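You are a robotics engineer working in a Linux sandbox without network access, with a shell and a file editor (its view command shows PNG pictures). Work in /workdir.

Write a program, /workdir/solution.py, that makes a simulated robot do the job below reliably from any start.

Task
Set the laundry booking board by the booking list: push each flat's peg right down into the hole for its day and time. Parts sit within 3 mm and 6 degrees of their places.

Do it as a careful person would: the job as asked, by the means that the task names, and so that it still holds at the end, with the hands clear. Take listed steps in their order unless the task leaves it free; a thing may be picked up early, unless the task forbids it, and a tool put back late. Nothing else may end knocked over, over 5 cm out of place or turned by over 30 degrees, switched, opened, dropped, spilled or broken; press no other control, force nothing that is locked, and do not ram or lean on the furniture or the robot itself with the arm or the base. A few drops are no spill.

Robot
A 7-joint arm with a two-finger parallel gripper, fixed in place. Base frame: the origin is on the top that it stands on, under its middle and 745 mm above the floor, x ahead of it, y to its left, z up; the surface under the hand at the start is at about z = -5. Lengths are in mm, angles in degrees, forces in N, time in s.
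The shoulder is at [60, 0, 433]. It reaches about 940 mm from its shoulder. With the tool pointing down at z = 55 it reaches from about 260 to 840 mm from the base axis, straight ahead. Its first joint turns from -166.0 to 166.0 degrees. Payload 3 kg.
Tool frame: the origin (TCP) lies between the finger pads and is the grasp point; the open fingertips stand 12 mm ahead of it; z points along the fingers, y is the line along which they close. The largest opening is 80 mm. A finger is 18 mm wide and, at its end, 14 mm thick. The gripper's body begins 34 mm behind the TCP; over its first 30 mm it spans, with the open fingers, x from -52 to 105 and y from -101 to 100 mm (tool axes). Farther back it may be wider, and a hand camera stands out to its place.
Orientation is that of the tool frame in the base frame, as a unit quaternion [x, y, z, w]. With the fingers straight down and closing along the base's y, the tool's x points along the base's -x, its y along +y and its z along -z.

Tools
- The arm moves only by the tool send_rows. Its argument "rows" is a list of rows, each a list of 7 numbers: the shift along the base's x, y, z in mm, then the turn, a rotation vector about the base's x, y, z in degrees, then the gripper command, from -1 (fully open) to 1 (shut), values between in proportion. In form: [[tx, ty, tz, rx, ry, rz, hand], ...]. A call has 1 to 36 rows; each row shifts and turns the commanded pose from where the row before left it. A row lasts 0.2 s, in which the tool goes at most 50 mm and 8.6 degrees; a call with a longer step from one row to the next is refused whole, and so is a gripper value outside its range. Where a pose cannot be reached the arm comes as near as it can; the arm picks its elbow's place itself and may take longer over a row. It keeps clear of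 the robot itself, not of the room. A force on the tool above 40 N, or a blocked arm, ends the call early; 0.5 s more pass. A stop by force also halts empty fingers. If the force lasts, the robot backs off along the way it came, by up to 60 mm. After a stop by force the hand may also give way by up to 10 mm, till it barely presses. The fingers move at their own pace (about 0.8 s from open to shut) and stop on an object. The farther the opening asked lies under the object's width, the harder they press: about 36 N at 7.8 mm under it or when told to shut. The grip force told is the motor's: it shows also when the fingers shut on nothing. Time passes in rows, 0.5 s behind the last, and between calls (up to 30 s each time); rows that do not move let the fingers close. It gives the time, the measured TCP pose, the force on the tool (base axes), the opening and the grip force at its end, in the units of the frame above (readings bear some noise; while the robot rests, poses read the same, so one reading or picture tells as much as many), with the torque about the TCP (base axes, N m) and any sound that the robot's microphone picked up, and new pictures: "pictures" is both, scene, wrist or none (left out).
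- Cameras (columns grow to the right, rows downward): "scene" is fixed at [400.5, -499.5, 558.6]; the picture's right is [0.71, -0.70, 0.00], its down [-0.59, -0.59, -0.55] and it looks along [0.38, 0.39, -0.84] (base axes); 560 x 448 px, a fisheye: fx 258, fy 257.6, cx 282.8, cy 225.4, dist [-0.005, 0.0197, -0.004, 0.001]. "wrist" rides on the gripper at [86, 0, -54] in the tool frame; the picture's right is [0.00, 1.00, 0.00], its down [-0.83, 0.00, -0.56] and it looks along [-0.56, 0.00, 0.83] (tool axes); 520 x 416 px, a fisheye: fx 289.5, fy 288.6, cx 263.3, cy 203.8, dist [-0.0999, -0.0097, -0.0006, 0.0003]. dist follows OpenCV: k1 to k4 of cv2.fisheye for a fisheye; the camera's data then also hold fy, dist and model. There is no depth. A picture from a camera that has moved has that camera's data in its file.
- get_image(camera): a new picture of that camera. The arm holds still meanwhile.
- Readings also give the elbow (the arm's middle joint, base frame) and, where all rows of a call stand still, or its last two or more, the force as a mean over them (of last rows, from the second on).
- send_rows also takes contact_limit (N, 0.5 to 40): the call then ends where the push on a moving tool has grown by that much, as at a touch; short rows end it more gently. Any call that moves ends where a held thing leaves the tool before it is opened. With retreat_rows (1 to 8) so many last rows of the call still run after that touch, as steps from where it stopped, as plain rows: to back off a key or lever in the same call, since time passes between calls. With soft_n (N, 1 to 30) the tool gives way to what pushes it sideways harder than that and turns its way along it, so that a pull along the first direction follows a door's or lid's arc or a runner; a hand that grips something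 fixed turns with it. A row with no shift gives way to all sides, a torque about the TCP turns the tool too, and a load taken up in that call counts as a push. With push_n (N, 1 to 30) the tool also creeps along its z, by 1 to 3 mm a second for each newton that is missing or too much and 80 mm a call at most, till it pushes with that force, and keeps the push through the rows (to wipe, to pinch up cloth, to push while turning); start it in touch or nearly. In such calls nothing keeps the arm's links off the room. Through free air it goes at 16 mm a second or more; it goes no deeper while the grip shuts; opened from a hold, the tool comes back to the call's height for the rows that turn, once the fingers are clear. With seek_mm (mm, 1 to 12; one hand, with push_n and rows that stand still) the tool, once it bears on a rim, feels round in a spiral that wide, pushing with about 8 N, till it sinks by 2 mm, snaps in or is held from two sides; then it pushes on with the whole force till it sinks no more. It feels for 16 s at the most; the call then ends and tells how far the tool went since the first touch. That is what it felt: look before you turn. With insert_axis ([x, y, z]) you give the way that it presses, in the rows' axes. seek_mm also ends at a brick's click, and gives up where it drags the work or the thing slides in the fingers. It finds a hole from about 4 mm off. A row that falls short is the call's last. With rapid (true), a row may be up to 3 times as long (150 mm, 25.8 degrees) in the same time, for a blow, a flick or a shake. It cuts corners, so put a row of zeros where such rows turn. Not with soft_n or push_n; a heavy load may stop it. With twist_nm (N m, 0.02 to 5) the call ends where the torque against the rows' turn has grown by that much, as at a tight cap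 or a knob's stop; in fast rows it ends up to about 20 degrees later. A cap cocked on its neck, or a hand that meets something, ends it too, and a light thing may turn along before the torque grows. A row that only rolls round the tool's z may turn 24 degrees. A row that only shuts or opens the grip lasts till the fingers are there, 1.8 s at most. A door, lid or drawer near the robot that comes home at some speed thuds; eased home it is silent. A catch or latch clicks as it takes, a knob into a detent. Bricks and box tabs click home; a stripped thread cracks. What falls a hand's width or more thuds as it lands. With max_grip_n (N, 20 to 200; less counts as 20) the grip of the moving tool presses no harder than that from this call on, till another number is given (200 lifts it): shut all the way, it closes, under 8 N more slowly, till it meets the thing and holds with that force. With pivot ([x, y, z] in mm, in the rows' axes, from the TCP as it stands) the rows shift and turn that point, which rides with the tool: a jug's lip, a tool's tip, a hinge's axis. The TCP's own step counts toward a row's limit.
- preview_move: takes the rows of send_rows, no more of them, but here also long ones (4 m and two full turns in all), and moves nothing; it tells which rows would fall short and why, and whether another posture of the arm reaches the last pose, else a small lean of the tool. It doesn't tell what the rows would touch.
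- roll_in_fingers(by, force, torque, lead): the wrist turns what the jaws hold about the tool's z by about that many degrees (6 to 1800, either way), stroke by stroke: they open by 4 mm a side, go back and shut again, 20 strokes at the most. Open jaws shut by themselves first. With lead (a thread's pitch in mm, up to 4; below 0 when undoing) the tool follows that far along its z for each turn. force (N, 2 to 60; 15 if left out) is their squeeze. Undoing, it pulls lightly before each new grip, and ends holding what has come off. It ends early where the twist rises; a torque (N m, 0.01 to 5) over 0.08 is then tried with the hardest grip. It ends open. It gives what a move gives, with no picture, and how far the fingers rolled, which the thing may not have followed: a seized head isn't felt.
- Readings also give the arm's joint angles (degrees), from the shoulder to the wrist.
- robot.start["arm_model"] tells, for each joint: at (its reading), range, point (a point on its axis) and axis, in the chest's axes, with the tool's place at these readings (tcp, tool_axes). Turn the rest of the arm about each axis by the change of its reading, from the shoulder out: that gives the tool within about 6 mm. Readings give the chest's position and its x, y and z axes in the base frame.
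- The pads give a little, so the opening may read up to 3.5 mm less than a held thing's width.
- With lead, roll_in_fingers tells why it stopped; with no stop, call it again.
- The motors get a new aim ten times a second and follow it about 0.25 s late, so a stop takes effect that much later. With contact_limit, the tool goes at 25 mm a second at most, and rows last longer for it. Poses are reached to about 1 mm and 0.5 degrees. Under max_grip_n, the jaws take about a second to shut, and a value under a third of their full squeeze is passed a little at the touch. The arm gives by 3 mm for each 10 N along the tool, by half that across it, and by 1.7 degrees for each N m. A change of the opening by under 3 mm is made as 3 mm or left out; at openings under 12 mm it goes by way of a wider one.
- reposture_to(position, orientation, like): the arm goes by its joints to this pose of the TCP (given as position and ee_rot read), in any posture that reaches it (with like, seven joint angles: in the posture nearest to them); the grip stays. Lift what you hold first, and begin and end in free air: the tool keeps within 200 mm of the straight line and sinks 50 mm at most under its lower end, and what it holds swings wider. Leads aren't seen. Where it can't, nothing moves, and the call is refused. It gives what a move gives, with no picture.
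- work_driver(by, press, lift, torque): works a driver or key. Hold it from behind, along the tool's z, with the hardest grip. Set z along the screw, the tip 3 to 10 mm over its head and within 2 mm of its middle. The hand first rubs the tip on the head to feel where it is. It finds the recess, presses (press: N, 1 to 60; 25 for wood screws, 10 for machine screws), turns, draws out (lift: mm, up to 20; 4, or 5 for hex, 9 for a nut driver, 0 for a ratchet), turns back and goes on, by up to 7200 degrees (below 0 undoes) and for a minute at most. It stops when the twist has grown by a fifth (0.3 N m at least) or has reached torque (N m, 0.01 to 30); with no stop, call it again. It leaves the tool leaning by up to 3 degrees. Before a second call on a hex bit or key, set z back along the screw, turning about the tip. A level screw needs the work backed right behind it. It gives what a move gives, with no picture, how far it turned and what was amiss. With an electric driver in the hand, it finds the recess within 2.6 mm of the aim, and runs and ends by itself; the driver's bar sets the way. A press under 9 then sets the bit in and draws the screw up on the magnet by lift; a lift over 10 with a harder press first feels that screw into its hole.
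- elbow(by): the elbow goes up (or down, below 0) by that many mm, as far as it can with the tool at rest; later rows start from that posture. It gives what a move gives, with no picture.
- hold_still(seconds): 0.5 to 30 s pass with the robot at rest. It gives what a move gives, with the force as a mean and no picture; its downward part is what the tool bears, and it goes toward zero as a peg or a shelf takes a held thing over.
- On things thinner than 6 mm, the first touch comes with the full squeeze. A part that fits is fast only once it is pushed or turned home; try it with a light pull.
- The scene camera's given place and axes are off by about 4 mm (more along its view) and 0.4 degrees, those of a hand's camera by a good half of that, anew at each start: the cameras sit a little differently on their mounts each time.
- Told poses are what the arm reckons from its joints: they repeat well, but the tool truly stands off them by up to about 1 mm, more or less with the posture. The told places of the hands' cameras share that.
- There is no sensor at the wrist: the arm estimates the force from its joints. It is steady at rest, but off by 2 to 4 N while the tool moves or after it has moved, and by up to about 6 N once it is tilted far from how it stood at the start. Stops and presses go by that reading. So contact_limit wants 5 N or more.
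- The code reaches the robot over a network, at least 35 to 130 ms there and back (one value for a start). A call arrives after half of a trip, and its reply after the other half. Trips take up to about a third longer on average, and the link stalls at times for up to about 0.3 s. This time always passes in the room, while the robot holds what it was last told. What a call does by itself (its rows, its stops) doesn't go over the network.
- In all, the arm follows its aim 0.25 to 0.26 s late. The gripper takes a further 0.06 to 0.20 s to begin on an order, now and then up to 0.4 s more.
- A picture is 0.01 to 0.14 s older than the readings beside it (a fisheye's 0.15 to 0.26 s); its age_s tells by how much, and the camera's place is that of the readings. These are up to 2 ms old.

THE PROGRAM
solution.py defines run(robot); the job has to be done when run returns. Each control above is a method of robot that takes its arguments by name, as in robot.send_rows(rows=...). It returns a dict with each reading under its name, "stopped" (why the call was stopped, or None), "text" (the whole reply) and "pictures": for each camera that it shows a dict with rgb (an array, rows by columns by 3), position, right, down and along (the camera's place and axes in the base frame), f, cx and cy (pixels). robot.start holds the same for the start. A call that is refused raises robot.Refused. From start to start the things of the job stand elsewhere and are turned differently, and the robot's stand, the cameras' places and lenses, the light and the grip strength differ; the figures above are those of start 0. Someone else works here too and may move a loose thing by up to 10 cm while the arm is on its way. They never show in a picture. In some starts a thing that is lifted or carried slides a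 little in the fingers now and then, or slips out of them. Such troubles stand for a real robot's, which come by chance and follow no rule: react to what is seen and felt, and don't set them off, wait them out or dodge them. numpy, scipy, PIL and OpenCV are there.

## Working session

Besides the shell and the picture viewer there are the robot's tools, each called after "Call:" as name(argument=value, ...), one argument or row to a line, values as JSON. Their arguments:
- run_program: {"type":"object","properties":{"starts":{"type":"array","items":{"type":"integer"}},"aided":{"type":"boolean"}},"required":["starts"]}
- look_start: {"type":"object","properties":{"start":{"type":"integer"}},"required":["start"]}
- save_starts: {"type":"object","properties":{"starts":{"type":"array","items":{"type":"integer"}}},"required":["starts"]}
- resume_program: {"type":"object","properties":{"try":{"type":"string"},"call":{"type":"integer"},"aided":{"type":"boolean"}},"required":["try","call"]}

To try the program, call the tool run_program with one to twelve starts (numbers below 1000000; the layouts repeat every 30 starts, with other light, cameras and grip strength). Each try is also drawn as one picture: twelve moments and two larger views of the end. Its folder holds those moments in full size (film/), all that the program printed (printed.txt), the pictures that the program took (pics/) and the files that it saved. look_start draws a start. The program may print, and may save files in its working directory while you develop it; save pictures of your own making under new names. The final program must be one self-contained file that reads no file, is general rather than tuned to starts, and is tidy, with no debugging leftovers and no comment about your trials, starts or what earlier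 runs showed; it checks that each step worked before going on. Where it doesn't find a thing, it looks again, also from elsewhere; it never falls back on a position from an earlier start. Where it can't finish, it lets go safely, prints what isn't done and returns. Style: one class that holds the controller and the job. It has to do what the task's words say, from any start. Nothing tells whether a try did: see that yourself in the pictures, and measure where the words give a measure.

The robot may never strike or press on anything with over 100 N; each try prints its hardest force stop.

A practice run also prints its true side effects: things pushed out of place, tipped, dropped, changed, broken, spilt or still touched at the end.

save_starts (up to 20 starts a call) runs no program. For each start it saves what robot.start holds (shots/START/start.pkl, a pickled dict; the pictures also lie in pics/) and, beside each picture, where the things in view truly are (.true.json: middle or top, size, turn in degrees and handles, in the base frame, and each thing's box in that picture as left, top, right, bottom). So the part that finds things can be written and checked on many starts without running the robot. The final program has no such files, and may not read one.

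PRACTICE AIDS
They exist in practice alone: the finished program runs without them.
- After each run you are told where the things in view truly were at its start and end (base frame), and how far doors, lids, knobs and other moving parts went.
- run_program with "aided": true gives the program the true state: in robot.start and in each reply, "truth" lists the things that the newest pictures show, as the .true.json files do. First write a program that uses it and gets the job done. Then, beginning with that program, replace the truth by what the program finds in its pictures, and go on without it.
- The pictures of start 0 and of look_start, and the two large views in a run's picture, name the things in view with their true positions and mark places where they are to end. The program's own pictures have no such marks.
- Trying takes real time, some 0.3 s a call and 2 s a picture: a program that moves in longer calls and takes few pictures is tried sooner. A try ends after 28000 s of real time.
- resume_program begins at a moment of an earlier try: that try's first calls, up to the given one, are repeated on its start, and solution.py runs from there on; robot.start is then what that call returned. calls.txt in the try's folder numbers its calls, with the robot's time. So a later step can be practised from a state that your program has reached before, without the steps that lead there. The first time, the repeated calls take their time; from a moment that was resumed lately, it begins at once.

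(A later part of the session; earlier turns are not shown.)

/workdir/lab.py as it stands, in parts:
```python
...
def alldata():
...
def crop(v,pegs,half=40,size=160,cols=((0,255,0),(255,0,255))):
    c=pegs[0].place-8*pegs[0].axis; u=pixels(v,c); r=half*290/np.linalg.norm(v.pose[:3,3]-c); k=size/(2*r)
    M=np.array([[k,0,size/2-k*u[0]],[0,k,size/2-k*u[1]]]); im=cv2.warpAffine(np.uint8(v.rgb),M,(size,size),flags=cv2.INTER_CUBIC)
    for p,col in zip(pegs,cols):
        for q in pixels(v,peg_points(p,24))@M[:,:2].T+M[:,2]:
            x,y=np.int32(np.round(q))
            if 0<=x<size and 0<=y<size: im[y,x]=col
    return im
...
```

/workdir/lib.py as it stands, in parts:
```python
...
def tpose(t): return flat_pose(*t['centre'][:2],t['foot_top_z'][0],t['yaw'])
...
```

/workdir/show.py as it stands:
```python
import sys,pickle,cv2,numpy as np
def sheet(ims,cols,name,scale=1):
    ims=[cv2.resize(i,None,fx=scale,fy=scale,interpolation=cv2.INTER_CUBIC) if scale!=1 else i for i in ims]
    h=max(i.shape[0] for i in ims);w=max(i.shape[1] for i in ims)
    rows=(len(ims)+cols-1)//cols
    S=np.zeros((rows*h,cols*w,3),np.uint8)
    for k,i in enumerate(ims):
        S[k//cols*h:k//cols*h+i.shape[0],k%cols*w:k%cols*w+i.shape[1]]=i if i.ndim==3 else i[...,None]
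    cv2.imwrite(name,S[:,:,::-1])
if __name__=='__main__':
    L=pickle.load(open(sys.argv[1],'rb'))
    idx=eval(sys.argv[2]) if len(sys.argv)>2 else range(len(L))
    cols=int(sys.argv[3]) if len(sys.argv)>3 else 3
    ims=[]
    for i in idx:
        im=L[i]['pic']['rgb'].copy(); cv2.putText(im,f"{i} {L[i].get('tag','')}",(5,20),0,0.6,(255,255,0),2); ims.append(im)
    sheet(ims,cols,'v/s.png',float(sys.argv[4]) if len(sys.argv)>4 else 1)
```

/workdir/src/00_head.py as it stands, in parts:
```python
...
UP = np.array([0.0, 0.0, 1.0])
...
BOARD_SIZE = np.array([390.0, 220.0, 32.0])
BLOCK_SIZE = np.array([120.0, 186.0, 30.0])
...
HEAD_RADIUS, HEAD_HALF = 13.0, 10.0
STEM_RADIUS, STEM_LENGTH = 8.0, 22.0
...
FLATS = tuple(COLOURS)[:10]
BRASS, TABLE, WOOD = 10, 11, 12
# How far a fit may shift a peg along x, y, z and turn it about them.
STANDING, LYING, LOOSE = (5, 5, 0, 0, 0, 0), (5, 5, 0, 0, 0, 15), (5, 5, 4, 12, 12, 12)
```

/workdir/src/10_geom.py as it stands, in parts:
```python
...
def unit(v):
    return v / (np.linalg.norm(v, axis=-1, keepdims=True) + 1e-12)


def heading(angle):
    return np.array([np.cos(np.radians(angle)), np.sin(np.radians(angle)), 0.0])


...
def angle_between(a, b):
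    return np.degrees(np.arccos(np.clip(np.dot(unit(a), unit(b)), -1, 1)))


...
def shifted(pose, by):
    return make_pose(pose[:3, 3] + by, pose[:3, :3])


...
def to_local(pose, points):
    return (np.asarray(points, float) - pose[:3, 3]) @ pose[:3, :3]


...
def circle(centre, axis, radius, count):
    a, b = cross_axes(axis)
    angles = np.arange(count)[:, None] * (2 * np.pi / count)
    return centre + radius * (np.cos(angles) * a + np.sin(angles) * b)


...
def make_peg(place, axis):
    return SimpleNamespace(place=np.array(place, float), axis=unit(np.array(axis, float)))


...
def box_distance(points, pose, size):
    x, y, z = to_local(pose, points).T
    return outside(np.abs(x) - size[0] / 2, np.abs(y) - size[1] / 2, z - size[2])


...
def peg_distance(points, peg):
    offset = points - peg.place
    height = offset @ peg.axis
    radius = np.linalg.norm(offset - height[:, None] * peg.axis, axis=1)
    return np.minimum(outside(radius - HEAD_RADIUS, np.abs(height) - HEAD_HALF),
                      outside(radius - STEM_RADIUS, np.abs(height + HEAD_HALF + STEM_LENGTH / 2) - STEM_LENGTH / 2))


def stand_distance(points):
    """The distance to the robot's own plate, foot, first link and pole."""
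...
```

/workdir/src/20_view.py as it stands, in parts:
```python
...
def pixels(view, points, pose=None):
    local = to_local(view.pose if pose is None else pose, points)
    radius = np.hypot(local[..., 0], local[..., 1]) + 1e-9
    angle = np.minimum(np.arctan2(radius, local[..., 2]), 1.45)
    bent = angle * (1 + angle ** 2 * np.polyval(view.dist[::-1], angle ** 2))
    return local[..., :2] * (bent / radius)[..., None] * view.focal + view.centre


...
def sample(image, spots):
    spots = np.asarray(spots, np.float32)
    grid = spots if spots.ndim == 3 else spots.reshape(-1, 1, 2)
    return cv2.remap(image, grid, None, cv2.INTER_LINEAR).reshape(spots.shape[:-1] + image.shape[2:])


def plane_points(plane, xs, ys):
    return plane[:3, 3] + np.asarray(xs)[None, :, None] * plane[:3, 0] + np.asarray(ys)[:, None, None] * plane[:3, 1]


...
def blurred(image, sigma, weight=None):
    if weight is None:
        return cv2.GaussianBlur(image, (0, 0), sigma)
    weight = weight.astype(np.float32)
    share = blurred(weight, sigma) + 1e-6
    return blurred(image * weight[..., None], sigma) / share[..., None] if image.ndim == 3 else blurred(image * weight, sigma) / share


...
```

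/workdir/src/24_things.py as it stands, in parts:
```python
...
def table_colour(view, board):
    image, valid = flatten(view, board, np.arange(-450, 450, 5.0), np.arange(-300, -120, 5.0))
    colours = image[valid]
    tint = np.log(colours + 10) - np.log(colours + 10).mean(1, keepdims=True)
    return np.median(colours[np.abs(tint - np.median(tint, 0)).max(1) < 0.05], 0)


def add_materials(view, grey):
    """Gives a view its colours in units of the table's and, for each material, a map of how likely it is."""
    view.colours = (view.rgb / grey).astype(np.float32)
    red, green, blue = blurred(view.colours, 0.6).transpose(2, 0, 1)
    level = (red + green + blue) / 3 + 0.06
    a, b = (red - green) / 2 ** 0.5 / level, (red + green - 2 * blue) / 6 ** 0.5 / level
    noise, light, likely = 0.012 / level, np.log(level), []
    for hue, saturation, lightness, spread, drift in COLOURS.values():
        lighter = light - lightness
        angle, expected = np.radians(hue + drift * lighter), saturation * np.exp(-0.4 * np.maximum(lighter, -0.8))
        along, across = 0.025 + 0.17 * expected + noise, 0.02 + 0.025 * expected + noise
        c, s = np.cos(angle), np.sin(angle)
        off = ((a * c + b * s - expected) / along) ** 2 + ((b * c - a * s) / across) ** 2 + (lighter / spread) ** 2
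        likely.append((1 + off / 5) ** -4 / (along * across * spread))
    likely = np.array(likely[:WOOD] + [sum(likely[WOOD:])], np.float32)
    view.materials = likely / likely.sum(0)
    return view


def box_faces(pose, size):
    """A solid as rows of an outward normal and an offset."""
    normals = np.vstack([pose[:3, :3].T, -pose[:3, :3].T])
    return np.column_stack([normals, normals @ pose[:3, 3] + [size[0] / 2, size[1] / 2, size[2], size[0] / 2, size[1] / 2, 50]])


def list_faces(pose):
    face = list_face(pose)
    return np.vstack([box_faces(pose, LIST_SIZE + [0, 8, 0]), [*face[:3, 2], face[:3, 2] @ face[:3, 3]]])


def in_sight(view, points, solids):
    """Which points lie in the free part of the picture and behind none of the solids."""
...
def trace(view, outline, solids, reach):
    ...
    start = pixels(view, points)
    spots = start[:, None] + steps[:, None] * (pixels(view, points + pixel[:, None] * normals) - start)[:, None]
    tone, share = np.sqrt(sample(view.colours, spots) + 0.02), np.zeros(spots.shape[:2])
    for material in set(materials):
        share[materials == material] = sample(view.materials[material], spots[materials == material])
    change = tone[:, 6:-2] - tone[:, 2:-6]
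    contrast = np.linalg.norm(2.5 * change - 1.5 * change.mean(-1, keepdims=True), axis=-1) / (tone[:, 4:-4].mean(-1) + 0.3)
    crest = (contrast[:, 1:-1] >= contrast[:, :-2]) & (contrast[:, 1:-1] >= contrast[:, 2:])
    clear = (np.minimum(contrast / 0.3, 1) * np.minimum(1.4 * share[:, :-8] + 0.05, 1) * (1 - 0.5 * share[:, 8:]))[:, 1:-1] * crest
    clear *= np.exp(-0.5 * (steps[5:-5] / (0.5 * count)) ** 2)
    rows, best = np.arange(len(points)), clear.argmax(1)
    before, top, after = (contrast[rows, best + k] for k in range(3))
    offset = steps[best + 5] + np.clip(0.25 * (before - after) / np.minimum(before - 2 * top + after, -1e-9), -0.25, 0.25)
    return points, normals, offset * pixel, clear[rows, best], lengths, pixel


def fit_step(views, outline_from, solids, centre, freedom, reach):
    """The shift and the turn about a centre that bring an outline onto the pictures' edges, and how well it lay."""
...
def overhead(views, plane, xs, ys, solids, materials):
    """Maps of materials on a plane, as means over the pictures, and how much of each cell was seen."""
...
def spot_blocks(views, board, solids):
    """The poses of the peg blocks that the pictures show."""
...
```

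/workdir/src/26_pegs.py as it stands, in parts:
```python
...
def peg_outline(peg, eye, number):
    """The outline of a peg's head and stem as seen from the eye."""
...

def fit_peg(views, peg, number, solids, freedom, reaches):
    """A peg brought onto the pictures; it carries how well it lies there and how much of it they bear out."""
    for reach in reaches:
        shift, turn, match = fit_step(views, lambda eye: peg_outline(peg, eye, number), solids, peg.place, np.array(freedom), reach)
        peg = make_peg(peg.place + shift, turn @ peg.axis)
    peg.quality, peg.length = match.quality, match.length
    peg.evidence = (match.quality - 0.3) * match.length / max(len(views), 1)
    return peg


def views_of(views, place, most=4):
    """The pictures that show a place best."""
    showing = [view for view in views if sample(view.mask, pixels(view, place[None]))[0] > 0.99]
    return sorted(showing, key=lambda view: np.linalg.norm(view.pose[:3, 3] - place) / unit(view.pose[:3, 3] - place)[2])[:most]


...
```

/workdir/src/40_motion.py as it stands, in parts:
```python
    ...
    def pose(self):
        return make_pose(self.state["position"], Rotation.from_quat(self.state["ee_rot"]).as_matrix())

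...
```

```bash
cd /workdir && cat > t11.py <<'E'
from lab import *; import time,sys
ims=[]
for d in alldata():
    g=table_colour(d.views[0],d.board)
    V=[add_materials(v,g) for v in d.views if v.tag in('survey','board0')]
    S=[box_faces(d.board,BOARD_SIZE),list_faces(d.list)]+[box_faces(k,BLOCK_SIZE) for k in d.blocks.values()]
    xs, ys = np.arange(-840, 840, 6.0), np.arange(-660, 600, 6.0)
    M,seen=overhead(V,d.board,xs,ys,S,[TABLE,4,6])
    im=np.dstack([M[0]+M[1],M[0],M[0]+.5*(seen<.03)])
    im=np.uint8(np.clip(im,0,1)*255)[::-1].copy(); cv2.putText(im,str(d.s),(2,14),0,.5,(255,255,0))
    q=to_local(d.board,[0,0,0]); cv2.circle(im,(int((q[0]+840)/6),int((594-q[1])/6)),5,(0,255,0),-1)
    ims.append(im)
sheet(ims,5,'v/s.png',1.15)
E
python t11.py
```

```text
(no output)
```

View /workdir/v/s.png

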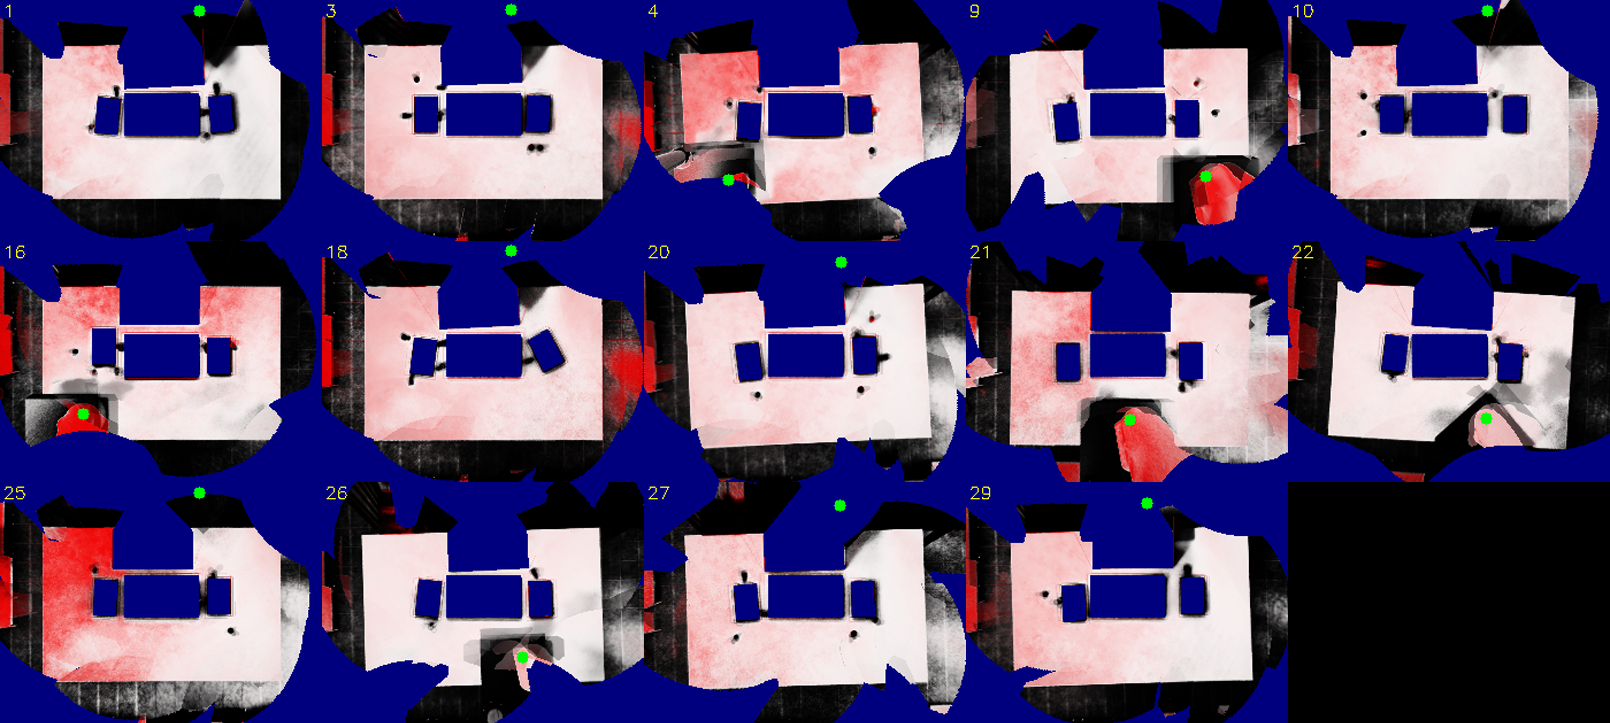

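```bash
cd /workdir && cat > t12.py <<'E'
from lab import *; import time,sys
ims=[]
for d in alldata():
    g=table_colour(d.views[0],d.board); off=d.board[:3,3]-tpose(d.T['booking board'])[:3,3]
    V=[add_materials(v,g) for v in d.views if v.tag in('survey','board0')]
    S=[box_faces(d.board,BOARD_SIZE),list_faces(d.list)]+[box_faces(shifted(k,off),BLOCK_SIZE) for k in d.blocks.values()]
    out=[]
    for n in (4,6,9,5):
        f=FLATS[n]; tp=d.pegs[f]; tp=make_peg(tp.place+off,tp.axis); fr=STANDING if abs(tp.axis[2])>.99 else LYING if abs(tp.axis[2])<.1 else LOOSE
        W=views_of(V,tp.place); p=fit_peg(W,tp,n,S,fr,(4,2,2)); o=f"{f[:3]} z{tp.place[2]-d.board[2,3]:2.0f} q{p.quality:.2f} {p.evidence:3.0f}"
        C=[add_materials(v,g) for v in d.views if v.tag==f]
        if C:
            q=fit_peg(C,p,n,S,fr,(4,2,1.5)); o+=f" close q{q.quality:.2f} {q.evidence:3.0f} d{np.linalg.norm(q.place-p.place):.1f}"
        else: o+=' '*21
        out.append(o)
        if p.evidence<35: ims+=([crop(v,[p],size=130) for v in W+C]+[np.zeros((130,130,3),np.uint8)]*4)[:4]
    print(f'{d.s:2}',' | '.join(out))
sheet(ims,12,'v/s.png')
E
python t12.py
```

```text
 1 whi z40 q0.64  32 close q0.63  32 d0.6 | bla z32 q0.65  37                      | bro z13 q0.89  90 close q0.93  91 d0.7 | ora z13 q0.84  83 close q0.91  89 d1.1
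 3 whi z40 q0.65  29 close q0.57  26 d1.4 | bla z40 q0.62  30                      | bro z13 q0.71  53 close q0.91  89 d1.1 | ora z40 q0.92  58                     
 4 whi z32 q0.78  45 close q0.79  62 d2.1 | bla z40 q0.74  40                      | bro z10 q0.62  46 close q0.70  62 d1.5 | ora z40 q0.85  52 close q0.94  63 d0.9
 9 whi z10 q0.67  51 close q0.72  57 d1.4 | bla z40 q0.90  56 close q0.61  30 d1.0 | bro z32 q0.69  43                      | ora z40 q0.46  14                     
10 whi z40 q0.65  33 close q0.61  30 d1.1 | bla z10 q0.59  36 close q0.62  42 d2.4 | bro z40 q0.60  28 close q0.68  37 d1.3 | ora z32 q0.79  56 close q0.75  55 d1.7
16 whi z32 q0.71  37 close q0.57  30 d0.6 | bla z32 q0.67  40                      | bro z25 q0.62  38 close q0.52  31 d2.0 | ora z32 q0.70  38 close q0.49  24 d1.6
18 whi z40 q0.81  47 close q0.67  36 d0.8 | bla z13 q0.70  56 close q0.85  80 d1.4 | bro z13 q0.83  69 close q0.64  18 d1.9 | ora z40 q0.93  59 close q0.93  62 d0.4
20 whi z10 q0.68  51 close q0.88  77 d0.3 | bla z40 q0.49  18                      | bro z40 q0.52  20 close q0.69  38 d0.7 | ora z32 q0.75  48 close q0.78  60 d0.9
21 whi z40 q0.45  14 close q0.34   4 d0.3 | bla z40 q0.68  36 close q0.62  31 d2.6 | bro z40 q0.64  31 close q0.78  46 d1.8 | ora z32 q0.70  42 close q0.68  46 d0.9
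22 whi z32 q0.38   7 close q0.46  15 d1.1 | bla z40 q0.75  42 close q0.52  22 d1.6 | bro z40 q0.68  35                      | ora z32 q0.36   7 close q0.86  70 d0.8
25 whi z40 q0.76  43 close q0.91  59 d0.8 | bla z40 q0.75  42                      | bro z40 q0.70  36                      | ora z32 q0.81  49                     
26 whi z40 q0.25  -4 close q0.18 -12 d0.9 | bla z32 q0.67  44                      | bro z40 q0.72  39                      | ora z13 q0.60  45 close q0.85  84 d0.9
27 whi z40 q0.70  38 close q0.61  31 d0.8 | bla z10 q0.53  27 close q0.59  38 d3.8 | bro z40 q0.69  36 close q0.75  44 d0.5 | ora z40 q0.94  60 close q0.95  64 d0.9
29 whi z40 q0.70  38 close q0.57  27 d0.4 | bla z40 q0.67  26                      | bro z40 q0.75  42 close q0.70  40 d0.9 | ora z13 q0.85  84 close q0.94  94 d1.4
```

View /workdir/v/s.png

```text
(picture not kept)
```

```bash
cd /workdir && cat > t9.py <<'E'
from lab import *; import time,sys
out=[]
for d in alldata():
    g=table_colour(d.views[0],d.board); off=d.board[:3,3]-tpose(d.T['booking board'])[:3,3]
    V=[add_materials(v,g) for v in d.views if v.tag in('survey','board0')]
    for v in V: v.materials=list(np.sqrt(v.materials))+list(np.sqrt(v.colours+.02).transpose(2,0,1).copy())
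    S=[box_faces(d.board,BOARD_SIZE),list_faces(d.list)]
    K=[shifted(k,off) for k in d.blocks.values()]; S+=[box_faces(k,BLOCK_SIZE) for k in K]
    xs, ys = np.arange(-600, 600, 2.5), np.arange(-440, 340, 2.5); P=plane_points(d.board, xs, ys).reshape(-1, 3)
    raised=np.min([box_distance(P,p,sz) for p,sz in [(d.board,BOARD_SIZE)]+[(k,BLOCK_SIZE) for k in K]],0).reshape(len(ys),len(xs))<0
    M=[overhead(V,shifted(d.board,h*UP),xs,ys,S,[10,13,14,15]) for h in (17,42,50)]
    out.append((d.s,[(np.float16(a*(b+.02)/(b+1e-4)),b) for a,b in M],raised,{f:to_local(d.board,p.place+off) for f,p in d.pegs.items()}))
pickle.dump(out,open('v/ov.pkl','wb'))
E
python t9.py; cat > t10.py <<'E'
from lib import *; import time
D=pickle.load(open('v/ov.pkl','rb'))
xs, ys = np.arange(-600, 600, 2.5), np.arange(-440, 340, 2.5)
x,y=np.meshgrid(*[np.arange(-9,10)*2.5]*2); r=np.hypot(x,y); an=np.arctan2(y,x)
def kernels(ri,ro,n):
    K=[]
    for k in range(n):
        w=np.maximum(np.cos(an-2*np.pi*k/n),0)**8; a=w*np.exp(-.5*((r-ri)/1.3)**2); b=w*np.exp(-.5*((r-ro)/1.6)**2)
        K.append(np.float32(a/a.sum()-b/b.sum()))
    return K
def test(ri,ro,n,mode,bw,show=False):
    K=kernels(ri,ro,n); worst=[]; ims=[]
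    for s,M,raised,TP in D:
        sc=0
        for h,((m,seen),where) in enumerate(zip(M,(~raised,~raised,raised))):
            tone=np.float32(m[1:]).transpose(1,2,0).copy(); lev=blurred(tone.mean(2),4)+.3
            ch=np.array([cv2.filter2D(tone,-1,k) for k in K]); ch=(2.5*ch-1.5*ch.mean(-1,keepdims=True))/lev[...,None]
            if mode=='geo': v=np.exp(np.log(np.minimum(np.linalg.norm(ch,axis=-1)/.4,1)+.03).mean(0))
            if mode=='dir':
                e=unit(ch.mean(0)); v=np.exp(np.log(np.clip((ch*e).sum(-1)/.4,0,1)+.03).mean(0))
            if h==0: v=v+bw*cv2.dilate(blurred(np.float32(m[0]),2),np.uint8(r<22))*v
            sc=np.maximum(sc,v*where*(cv2.erode(seen,np.ones((9,9)))>.1))
        rows,cols=np.nonzero((sc==cv2.dilate(sc,np.ones((9,9),np.uint8)))&(sc>0.01)); o=np.argsort(-sc[rows,cols]); R={}
        for f,p in TP.items():
            dd=np.hypot(xs[cols[o]]-p[0],ys[rows[o]]-p[1]); k=np.flatnonzero(dd<7); R[f]=int(k[0]) if len(k) else 999
        f=max(R,key=R.get); worst.append(f'{s}{f[:3]}:{R[f]}'); ims.append(np.uint8(np.clip(sc,0,1)*255)[::-1])
    print(ri,ro,n,mode,bw,*worst)
    if show: sheet(ims,4,'v/s.png',.85)
for a in [(10.5,16,8,'geo',0),(10.5,16,8,'dir',0),(10.5,17.5,8,'dir',0),(10.5,17.5,8,'geo',1),(10.5,16.5,8,'dir',1,True)]: test(*a)
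E
python t10.py
```

```text
10.5 16 8 geo 0 1bla:999 3bro:18 4bro:22 9whi:999 10bro:999 16pin:63 18pin:22 20bro:999 21bro:43 22bro:999 25bro:999 26bro:999 27bro:999 29bro:999
10.5 16 8 dir 0 1pin:21 3bro:15 4bro:999 9whi:999 10bro:131 16pin:48 18bro:20 20bro:88 21bro:999 22bro:999 25bro:167 26bro:999 27bro:137 29bro:179
10.5 17.5 8 dir 0 1bla:34 3bro:29 4pin:29 9whi:999 10bro:147 16pin:62 18pin:27 20bro:112 21bro:212 22bro:999 25bro:179 26bla:999 27bro:154 29bro:999
10.5 17.5 8 geo 1 1pin:31 3whi:27 4whi:31 9whi:999 10bro:999 16bla:999 18pin:26 20bro:999 21bro:60 22bro:999 25bro:999 26bla:999 27bro:999 29bro:999
10.5 16.5 8 dir 1 1pin:19 3whi:16 4bro:999 9whi:999 10bro:128 16pin:54 18pin:18 20bro:92 21bro:999 22bro:999 25ora:999 26bla:999 27bro:136 29bro:180
```

View /workdir/v/s.png

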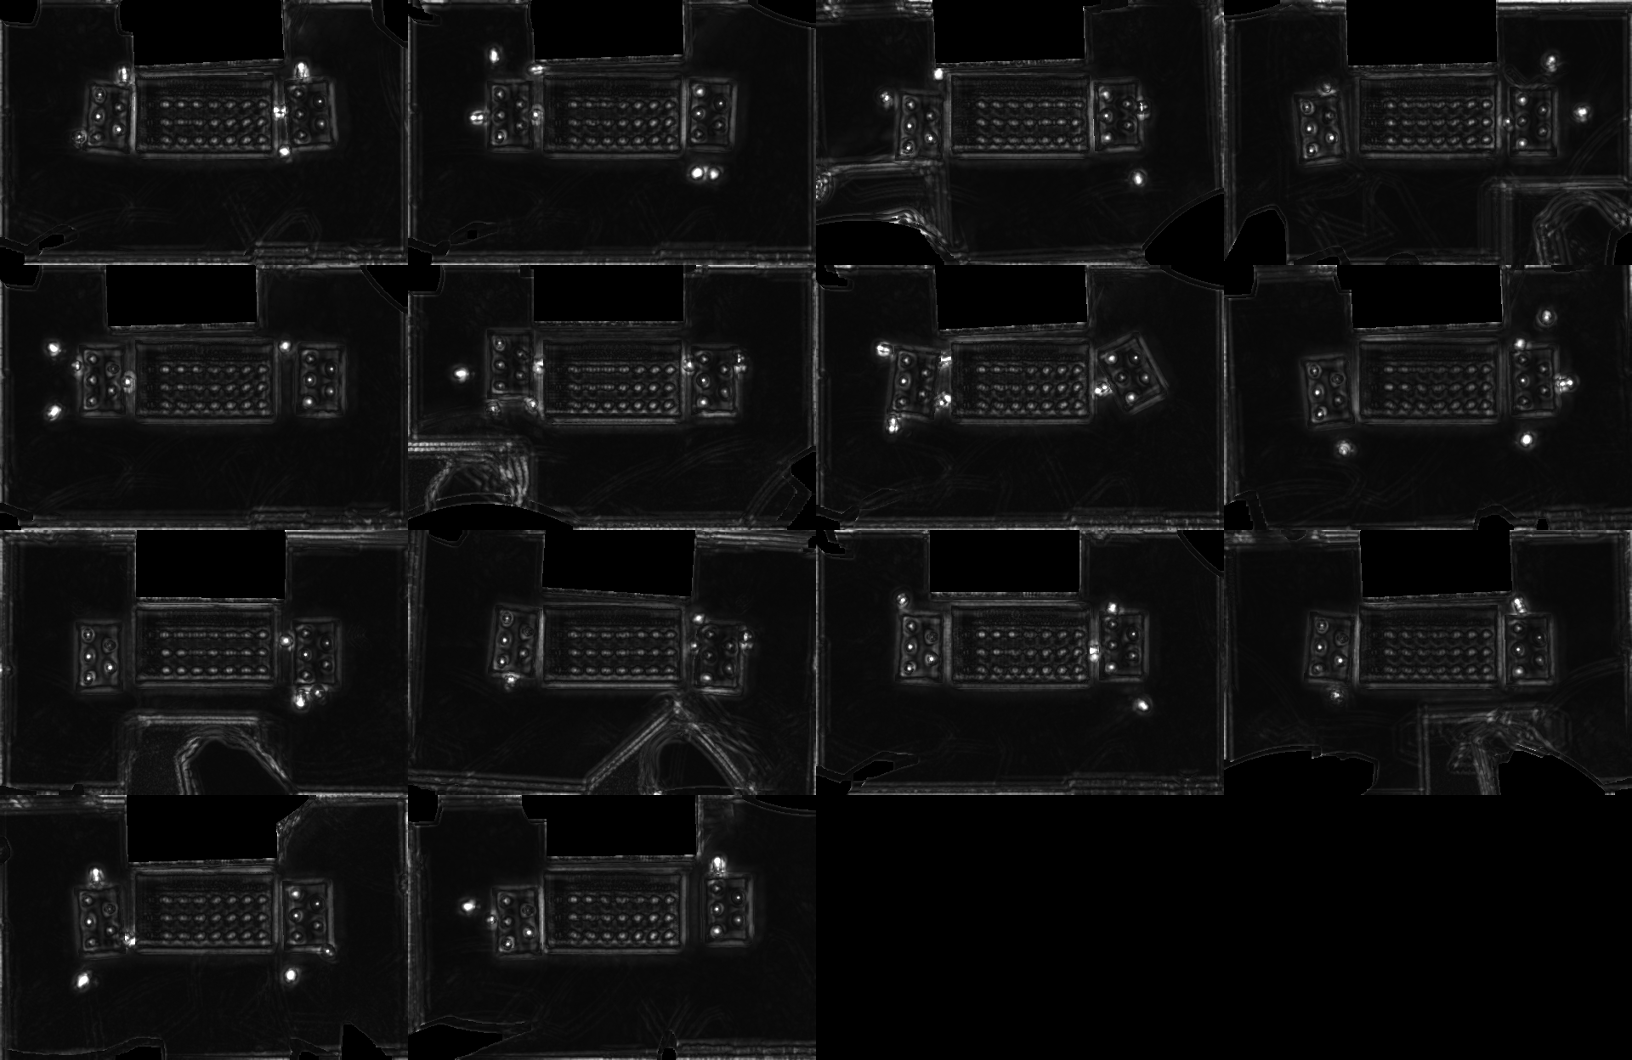

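```bash
cd /workdir && python - <<'E'
s=open('src/00_head.py').read()
s=s.replace("BRASS, TABLE, WOOD = 10, 11, 12\n","BRASS, TABLE, WOOD, ANY_HEAD, VIVID, STROKES = range(10, 16)  # the maps that follow the flats' in a view\nDARK_DIGITS = (\"yellow\", \"white\", \"orange\", \"pink\")\n")
open('src/00_head.py','w').write(s)
s=open('src/24_things.py').read()
s=s.replace('''    view.materials = likely / likely.sum(0)
    return view
''','''    likely /= likely.sum(0)
    heads = likely[:len(FLATS)].sum(0)
    vivid = heads - likely[FLATS.index("white")] - likely[FLATS.index("black")]
    light, pen = np.log(view.colours[..., 1] + 0.15), cv2.getStructuringElement(cv2.MORPH_ELLIPSE, (7, 7))
    strokes = np.maximum(*(cv2.morphologyEx(light, kind, pen) for kind in (cv2.MORPH_TOPHAT, cv2.MORPH_BLACKHAT)))
    view.materials = [*likely, heads, vivid, np.clip(2 * strokes - 0.2, 0, 1)]
    return view
''')
s=s.replace('''    clear = (np.minimum(contrast / 0.3, 1) * np.minimum(1.4 * share[:, :-8] + 0.05, 1) * (1 - 0.5 * share[:, 8:]))[:, 1:-1] * crest
''','''    fitting = np.minimum(0.2 + 1.2 * np.sqrt(np.abs(share[:, :-8])), 1) * (1 - 0.3 * share[:, 8:])
    clear = (np.minimum(contrast / 0.3, 1) * fitting)[:, 1:-1] * crest
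''')
open('src/24_things.py','w').write(s)
s=open('src/26_pegs.py').read()
s=s[:s.index("def fit_peg")]+'''def digit_contrast(view, peg, solids):
    """How much lighter (above 0) or darker the print on a peg's top is than its rim; None if it is not in sight."""
    top = peg.place + HEAD_HALF * peg.axis
    points = np.vstack([circle(top, peg.axis, radius, 24) for radius in (11.2, 1.5, 3.5, 5.5, 7.5)])
    if unit(view.pose[:3, 3] - top) @ peg.axis < 0.55 or in_sight(view, points, solids).mean() < 0.9:
        return None
    light = np.log(sample(view.colours, pixels(view, points))[:, 1] + 0.15)
    low, high = np.percentile(light[24:], [6, 94])
    return (high - low) * np.sign(high + low - 2 * np.median(light[:24]))


def fit_peg(views, peg, number, solids, freedom, reaches):
    """A peg brought onto the pictures; it carries how well it lies there and how much of it they bear out."""
    for reach in reaches:
        shift, turn, match = fit_step(views, lambda eye: peg_outline(peg, eye, number), solids, peg.place, np.array(freedom), reach)
        peg = make_peg(peg.place + shift, turn @ peg.axis)
    digits = [value for value in (digit_contrast(view, peg, solids) for view in views) if value is not None]
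    printed = sum(min(50 * abs(value), 35) - 15 for value in digits)
    peg.quality, peg.length, peg.digit = match.quality, match.length, np.mean(digits or [0])
    peg.evidence = ((match.quality - 0.4) * match.length + printed) / max(len(views), 1)
    return peg


def head_shares(views, peg, solids):
    """How well the colour of a peg's head, and of its digit, goes with each flat."""
    radial = circle(np.zeros(3), peg.axis, 1.0, 24)
    points = np.vstack([peg.place + radius * radial + height * peg.axis
                        for radius, height in ((11, HEAD_HALF), (10.5, -HEAD_HALF), (13, -5), (13, 0), (13, 5))])
    normals = np.vstack([0 * radial + peg.axis, 0 * radial - peg.axis, radial, radial, radial])
    total = np.full(len(FLATS), 1e-6)
    for view in views:
        toward = unit(view.pose[:3, 3] - points)
        stem = np.min([peg_distance(points + run * toward, peg) for run in (6, 12, 18, 24)], 0) < 1.5
        weight = np.maximum((toward * normals).sum(1) - 0.35, 0) * in_sight(view, points, solids) * ~stem
        spots = pixels(view, points)
        shares = np.array([sample(layer, spots) for layer in view.materials[:len(FLATS)]])
        total += shares / (shares.sum(0) + 0.03) @ weight / np.linalg.norm(view.pose[:3, 3] - peg.place)
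    total *= np.where(peg.digit * np.array([-1 if flat in DARK_DIGITS else 1 for flat in FLATS]) < -0.3, 0.3, 1)
    return total / total.sum()


def views_of(views, place, most=4):
    """The pictures that show a place best."""
    showing = [view for view in views if sample(view.mask, pixels(view, place[None]))[0] > 0.99]
    return sorted(showing, key=lambda view: np.linalg.norm(view.pose[:3, 3] - place) / unit(view.pose[:3, 3] - place)[2])[:most]


def resting_peg(views, foot, offset, number, solids, in_hole):
    """The best of the ways in which a peg may rest over a point of the ground, a lying one's head offset from it."""
    def best(pegs, freedom, reaches):
        return max((fit_peg(views, peg, number, solids, freedom, reaches) for peg in pegs), key=lambda peg: peg.evidence)

    ways = [(HEAD_HALF + STEM_LENGTH, UP), (HEAD_HALF, -UP)] + ([(HEAD_HALF, UP)] if in_hole else [])
    standing = best([make_peg(foot + height * UP, axis) for height, axis in ways], STANDING, (6, 4, 2, 2))
    lying = best([make_peg(foot + HEAD_RADIUS * UP + offset * heading(yaw), heading(yaw)) for yaw in range(0, 360, 30)], LYING, (5, 3))
    found = max(standing, best([lying], LYING, (3, 2, 2)), key=lambda peg: peg.evidence)
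    if len(views) < 2 or found.quality > 0.8:
        return found
    leaning = best([make_peg(foot + 25 * UP + (0.8 * offset - 5) * heading(yaw), UP + 1.2 * heading(yaw))
                    for yaw in range(0, 360, 45)], LOOSE, (6, 3))
    loose = best([leaning, found], LOOSE, (3, 2, 2, 2))
    return loose if loose.evidence > 1.25 * found.evidence + 6 else found


def blob_kernel(inner, outer, step):
    radius = np.hypot(*np.meshgrid(*[np.arange(-10, 11) * step] * 2))
    disc, around = radius < inner, (radius > outer) & (radius < outer + 7)
    return (disc / disc.sum() - around / around.sum()).astype(np.float32)


def peg_marks(views, plane, xs, ys, solids, grounds):
    """Places that look like a head or a stem, best first: (score, point of the ground, a lying head's offset)."""
    step, points = xs[1] - xs[0], plane_points(plane, xs, ys)
    heads, stems = np.zeros((2,) + grounds.shape, np.float32)
    for height, where in ((15, grounds == 0), (29, grounds == 0), (42, grounds >= 0), (51, grounds > 0), (73, grounds > 0)):
        (vivid, strokes, brass), _ = overhead(views, shifted(plane, height * UP), xs, ys, solids, [VIVID, STROKES, BRASS])
        colour, digit, metal = (np.maximum(cv2.filter2D(layer, -1, blob_kernel(inner, outer, step)), 0) * where
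                                for layer, inner, outer in ((vivid, 12, 17), (strokes, 8, 15), (brass, 7, 14)))
        heads, stems = np.maximum(heads, 0.7 * colour + 1.5 * digit), np.maximum(stems, 1.3 * metal)
    marks = []
    for score, offset in ((heads, 0), (stems, HEAD_HALF + STEM_LENGTH / 2)):
        score = score * np.where(grounds == BOARD_SIZE[2], 0.6, 1).astype(np.float32)
        crests = (score == cv2.dilate(score, np.ones((9, 9), np.uint8))) & (score > 0.12)
        marks += [(value, point + ground * UP, offset) for value, point, ground in zip(score[crests], points[crests], grounds[crests])]
    return sorted(marks, key=lambda mark: -mark[0])


'''
open('src/26_pegs.py','w').write(s)
E
cat > t8.py <<'E'
from lab import *; import time,sys
sel=eval(sys.argv[1]) if len(sys.argv)>1 else None
for d in alldata():
    if sel and d.s not in sel: continue
    g=table_colour(d.views[0],d.board); t=time.time(); off=d.board[:3,3]-tpose(d.T['booking board'])[:3,3]
    V=[add_materials(v,g) for v in d.views if v.tag in('survey','board0')]
    S=[box_faces(d.board,BOARD_SIZE),list_faces(d.list)]
    K=spot_blocks(V,d.board,S); S+=[box_faces(k,BLOCK_SIZE) for k in K]
    xs, ys = np.arange(-600, 600, 2.5), np.arange(-440, 340, 2.5); P=plane_points(d.board, xs, ys).reshape(-1, 3)
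    G=sum(sz[2]*(box_distance(P,p,sz)<0) for p,sz in [(d.board,BOARD_SIZE)]+[(k,BLOCK_SIZE) for k in K]); G[stand_distance(P+88*UP)<40]=-1
    t=time.time(); M=peg_marks(V,d.board,xs,ys,S,G.reshape(len(ys),len(xs))); t1=time.time(); pool=[]; n=0
    for k,(val,foot,o) in enumerate(M[:45]):
        if any(p.evidence>35 and peg_distance(np.array([foot+h*UP for h in(10,20,30)]),p).min()<4 for p in pool): continue
        W=views_of(V,foot+20*UP); n+=1
        if not W: continue
        p=resting_peg(W,foot,o,ANY_HEAD,S,foot[2]>d.board[2,3]+1); p.k=k; p.val=val; p.sh=head_shares(W,p,S); pool.append(p)
    pool.sort(key=lambda p:-p.evidence); keep=[]
    for p in pool:
        if all(peg_distance(np.array([p.place,p.place-20*p.axis]),q).min()>4 for q in keep): keep.append(p)
    out=[]; used=set()
    for i,f in enumerate(FLATS):
        tp=d.pegs[f]; p=min(keep,key=lambda p:np.linalg.norm(p.place-tp.place)); e=np.linalg.norm(p.place-tp.place-off); a=angle_between(p.axis,tp.axis); used.add(id(p))
        out.append(f"{f[:3]}{f'!!!e{e:.1f}a{a:.0f}' if e>2.5 or a>8 else ''} #{p.k} {p.evidence:.0f} {p.sh[i]:.1f}"+('' if p.sh.argmax()==i else '?'+FLATS[p.sh.argmax()]))
    print(d.s,round(t1-t),round(time.time()-t1),len(M),n,'|'.join(out),'FALSE',[(round(p.evidence),FLATS[p.sh.argmax()],*np.int32(to_local(d.board,p.place)).tolist()) for p in keep if id(p) not in used][:2],flush=True)
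E
python t8.py
```

```text
1 8 18 138 41 red #3 56 0.9|yel #1 68 1.0|blu #5 57 0.8|gre #27 48 1.0|whi #9 44 1.0|ora #12 70 0.9|bla #11 61 1.0|pin #0 54 1.0|pur #10 59 1.0|bro #20 73 0.9 FALSE [(25, 'white', 42, 154, 32), (22, 'white', -41, 99, 42)]
3 6 12 142 40 red #9 48 0.7|yel #8 56 1.0|blu #4 51 1.0|gre #15 69 1.0|whi #16 53 1.0|ora #1 63 1.0|bla #3 60 0.5?brown|pin #2 59 0.9|pur #0 65 0.9|bro #26 62 0.9 FALSE [(21, 'white', 25, 166, 32), (13, 'black', 206, -40, 32)]
4 6 13 183 43 red #3 51 1.0|yel #4 66 1.0|blu #6 52 0.9|gre #24 54 1.0|whi #22 52 1.0|ora #2 64 0.9|bla!!!e64.3a0 #24 54 0.0?green|pin #11 61 1.0|pur #1 63 0.9|bro #28 45 0.9 FALSE [(29, 'brown', -9, 160, 32), (24, 'white', 38, 162, 32)]
9 7 14 173 43 red #7 60 0.9|yel #1 70 1.0|blu #3 58 0.9|gre #38 50 0.9|whi #34 54 0.9|ora #8 43 0.7|bla #13 56 0.6|pin #10 55 1.0|pur #0 61 1.0|bro #6 62 0.9 FALSE [(28, 'white', -191, 149, 32), (20, 'white', 143, 149, 32)]
10 8 15 122 43 red #9 43 0.7|yel #3 60 1.0|blu #5 47 1.0|gre #22 35 1.0|whi #16 43 1.0|ora #1 51 0.9|bla #8 49 0.6|pin #0 54 1.0|pur #2 63 0.9|bro #19 49 1.0 FALSE [(15, 'white', -175, 163, 32), (14, 'white', -42, 166, 32)]
16 6 12 180 43 red #5 48 0.9|yel #2 63 1.0|blu #4 63 1.0|gre #13 64 1.0|whi #29 51 1.0|ora #3 48 1.0|bla #15 52 1.0|pin #0 47 1.0|pur #1 65 1.0|bro #21 41 0.9 FALSE [(23, 'white', -144, 169, 32), (21, 'white', -119, 169, 32)]
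18 6 10 192 38 red #6 65 1.0|yel #2 67 1.0|blu #21 62 1.0|gre #20 55 0.9|whi #7 60 1.0|ora #1 66 1.0|bla #13 60 0.9|pin #0 55 1.0|pur #12 68 1.0|bro #26 57 0.9 FALSE [(28, 'white', 13, 156, 32), (22, 'white', -196, 159, 28)]
20 5 14 100 40 red #0 49 0.9|yel #5 52 1.0|blu #8 49 0.7|gre #18 42 0.9|whi #2 47 0.9|ora #1 45 0.9|bla #6 48 0.4?brown|pin #9 69 1.0|pur #4 59 0.9|bro!!!e3.6a0 #17 29 0.9 FALSE [(20, 'white', 29, 160, 32), (9, 'white', 197, -13, 21)]
21 8 14 161 44 red #3 56 1.0|yel!!!e4.2a17 #17 51 1.0|blu #4 57 0.9|gre #34 48 1.0|whi #26 36 1.0|ora #2 47 0.9|bla #5 55 0.5?brown|pin #1 52 1.0|pur #0 62 1.0|bro #10 51 1.0 FALSE [(23, 'white', -154, 147, 29), (21, 'brown', 41, 148, 26)]
22 7 17 146 45 red #4 54 0.9|yel #3 58 1.0|blu #1 60 1.0|gre #27 44 1.0|whi #23 38 0.9|ora #6 37 0.6|bla #7 59 0.5?brown|pin #0 42 0.8|pur #2 57 1.0|bro #24 53 1.0 FALSE [(26, 'white', -159, 172, 32), (18, 'white', 40, 153, 32)]
25 8 18 187 44 red #1 55 1.0|yel #2 68 1.0|blu #3 58 0.9|gre #23 58 1.0|whi #19 56 1.0|ora #0 50 1.0|bla #6 59 0.5|pin #9 60 0.9|pur!!!e7.4a53 #8 34 0.8|bro #7 54 1.0 FALSE [(29, 'white', -40, 99, 42), (29, 'white', -74, 99, 42)]
26 8 17 151 45 red #7 59 0.8|yel #3 65 1.0|blu #4 59 0.9|gre #31 46 1.0|whi #26 19 1.0|ora #19 62 0.5|bla #5 65 1.0|pin #0 39 0.8|pur #2 55 1.0|bro #25 56 1.0 FALSE [(27, 'brown', 53, 160, 26), (22, 'white', -146, 146, 32)]
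27 9 16 168 40 red #14 66 1.0|yel #10 56 1.0|blu #29 52 0.9|gre #28 48 1.0|whi #18 47 1.0|ora #2 64 1.0|bla #7 47 0.6|pin #0 59 1.0|pur #1 65 0.9|bro #23 53 1.0 FALSE [(28, 'white', 21, 152, 32), (27, 'white', -176, 146, 32)]
29 7 14 167 43 red #16 47 0.8|yel #3 68 1.0|blu #4 57 0.8|gre #20 43 1.0|whi #10 48 1.0|ora #13 64 0.9|bla #6 48 0.4?brown|pin #1 56 1.0|pur #0 65 0.9|bro #9 59 1.0 FALSE [(22, 'brown', 58, 158, 32), (16, 'white', 97, 158, 32)]
```

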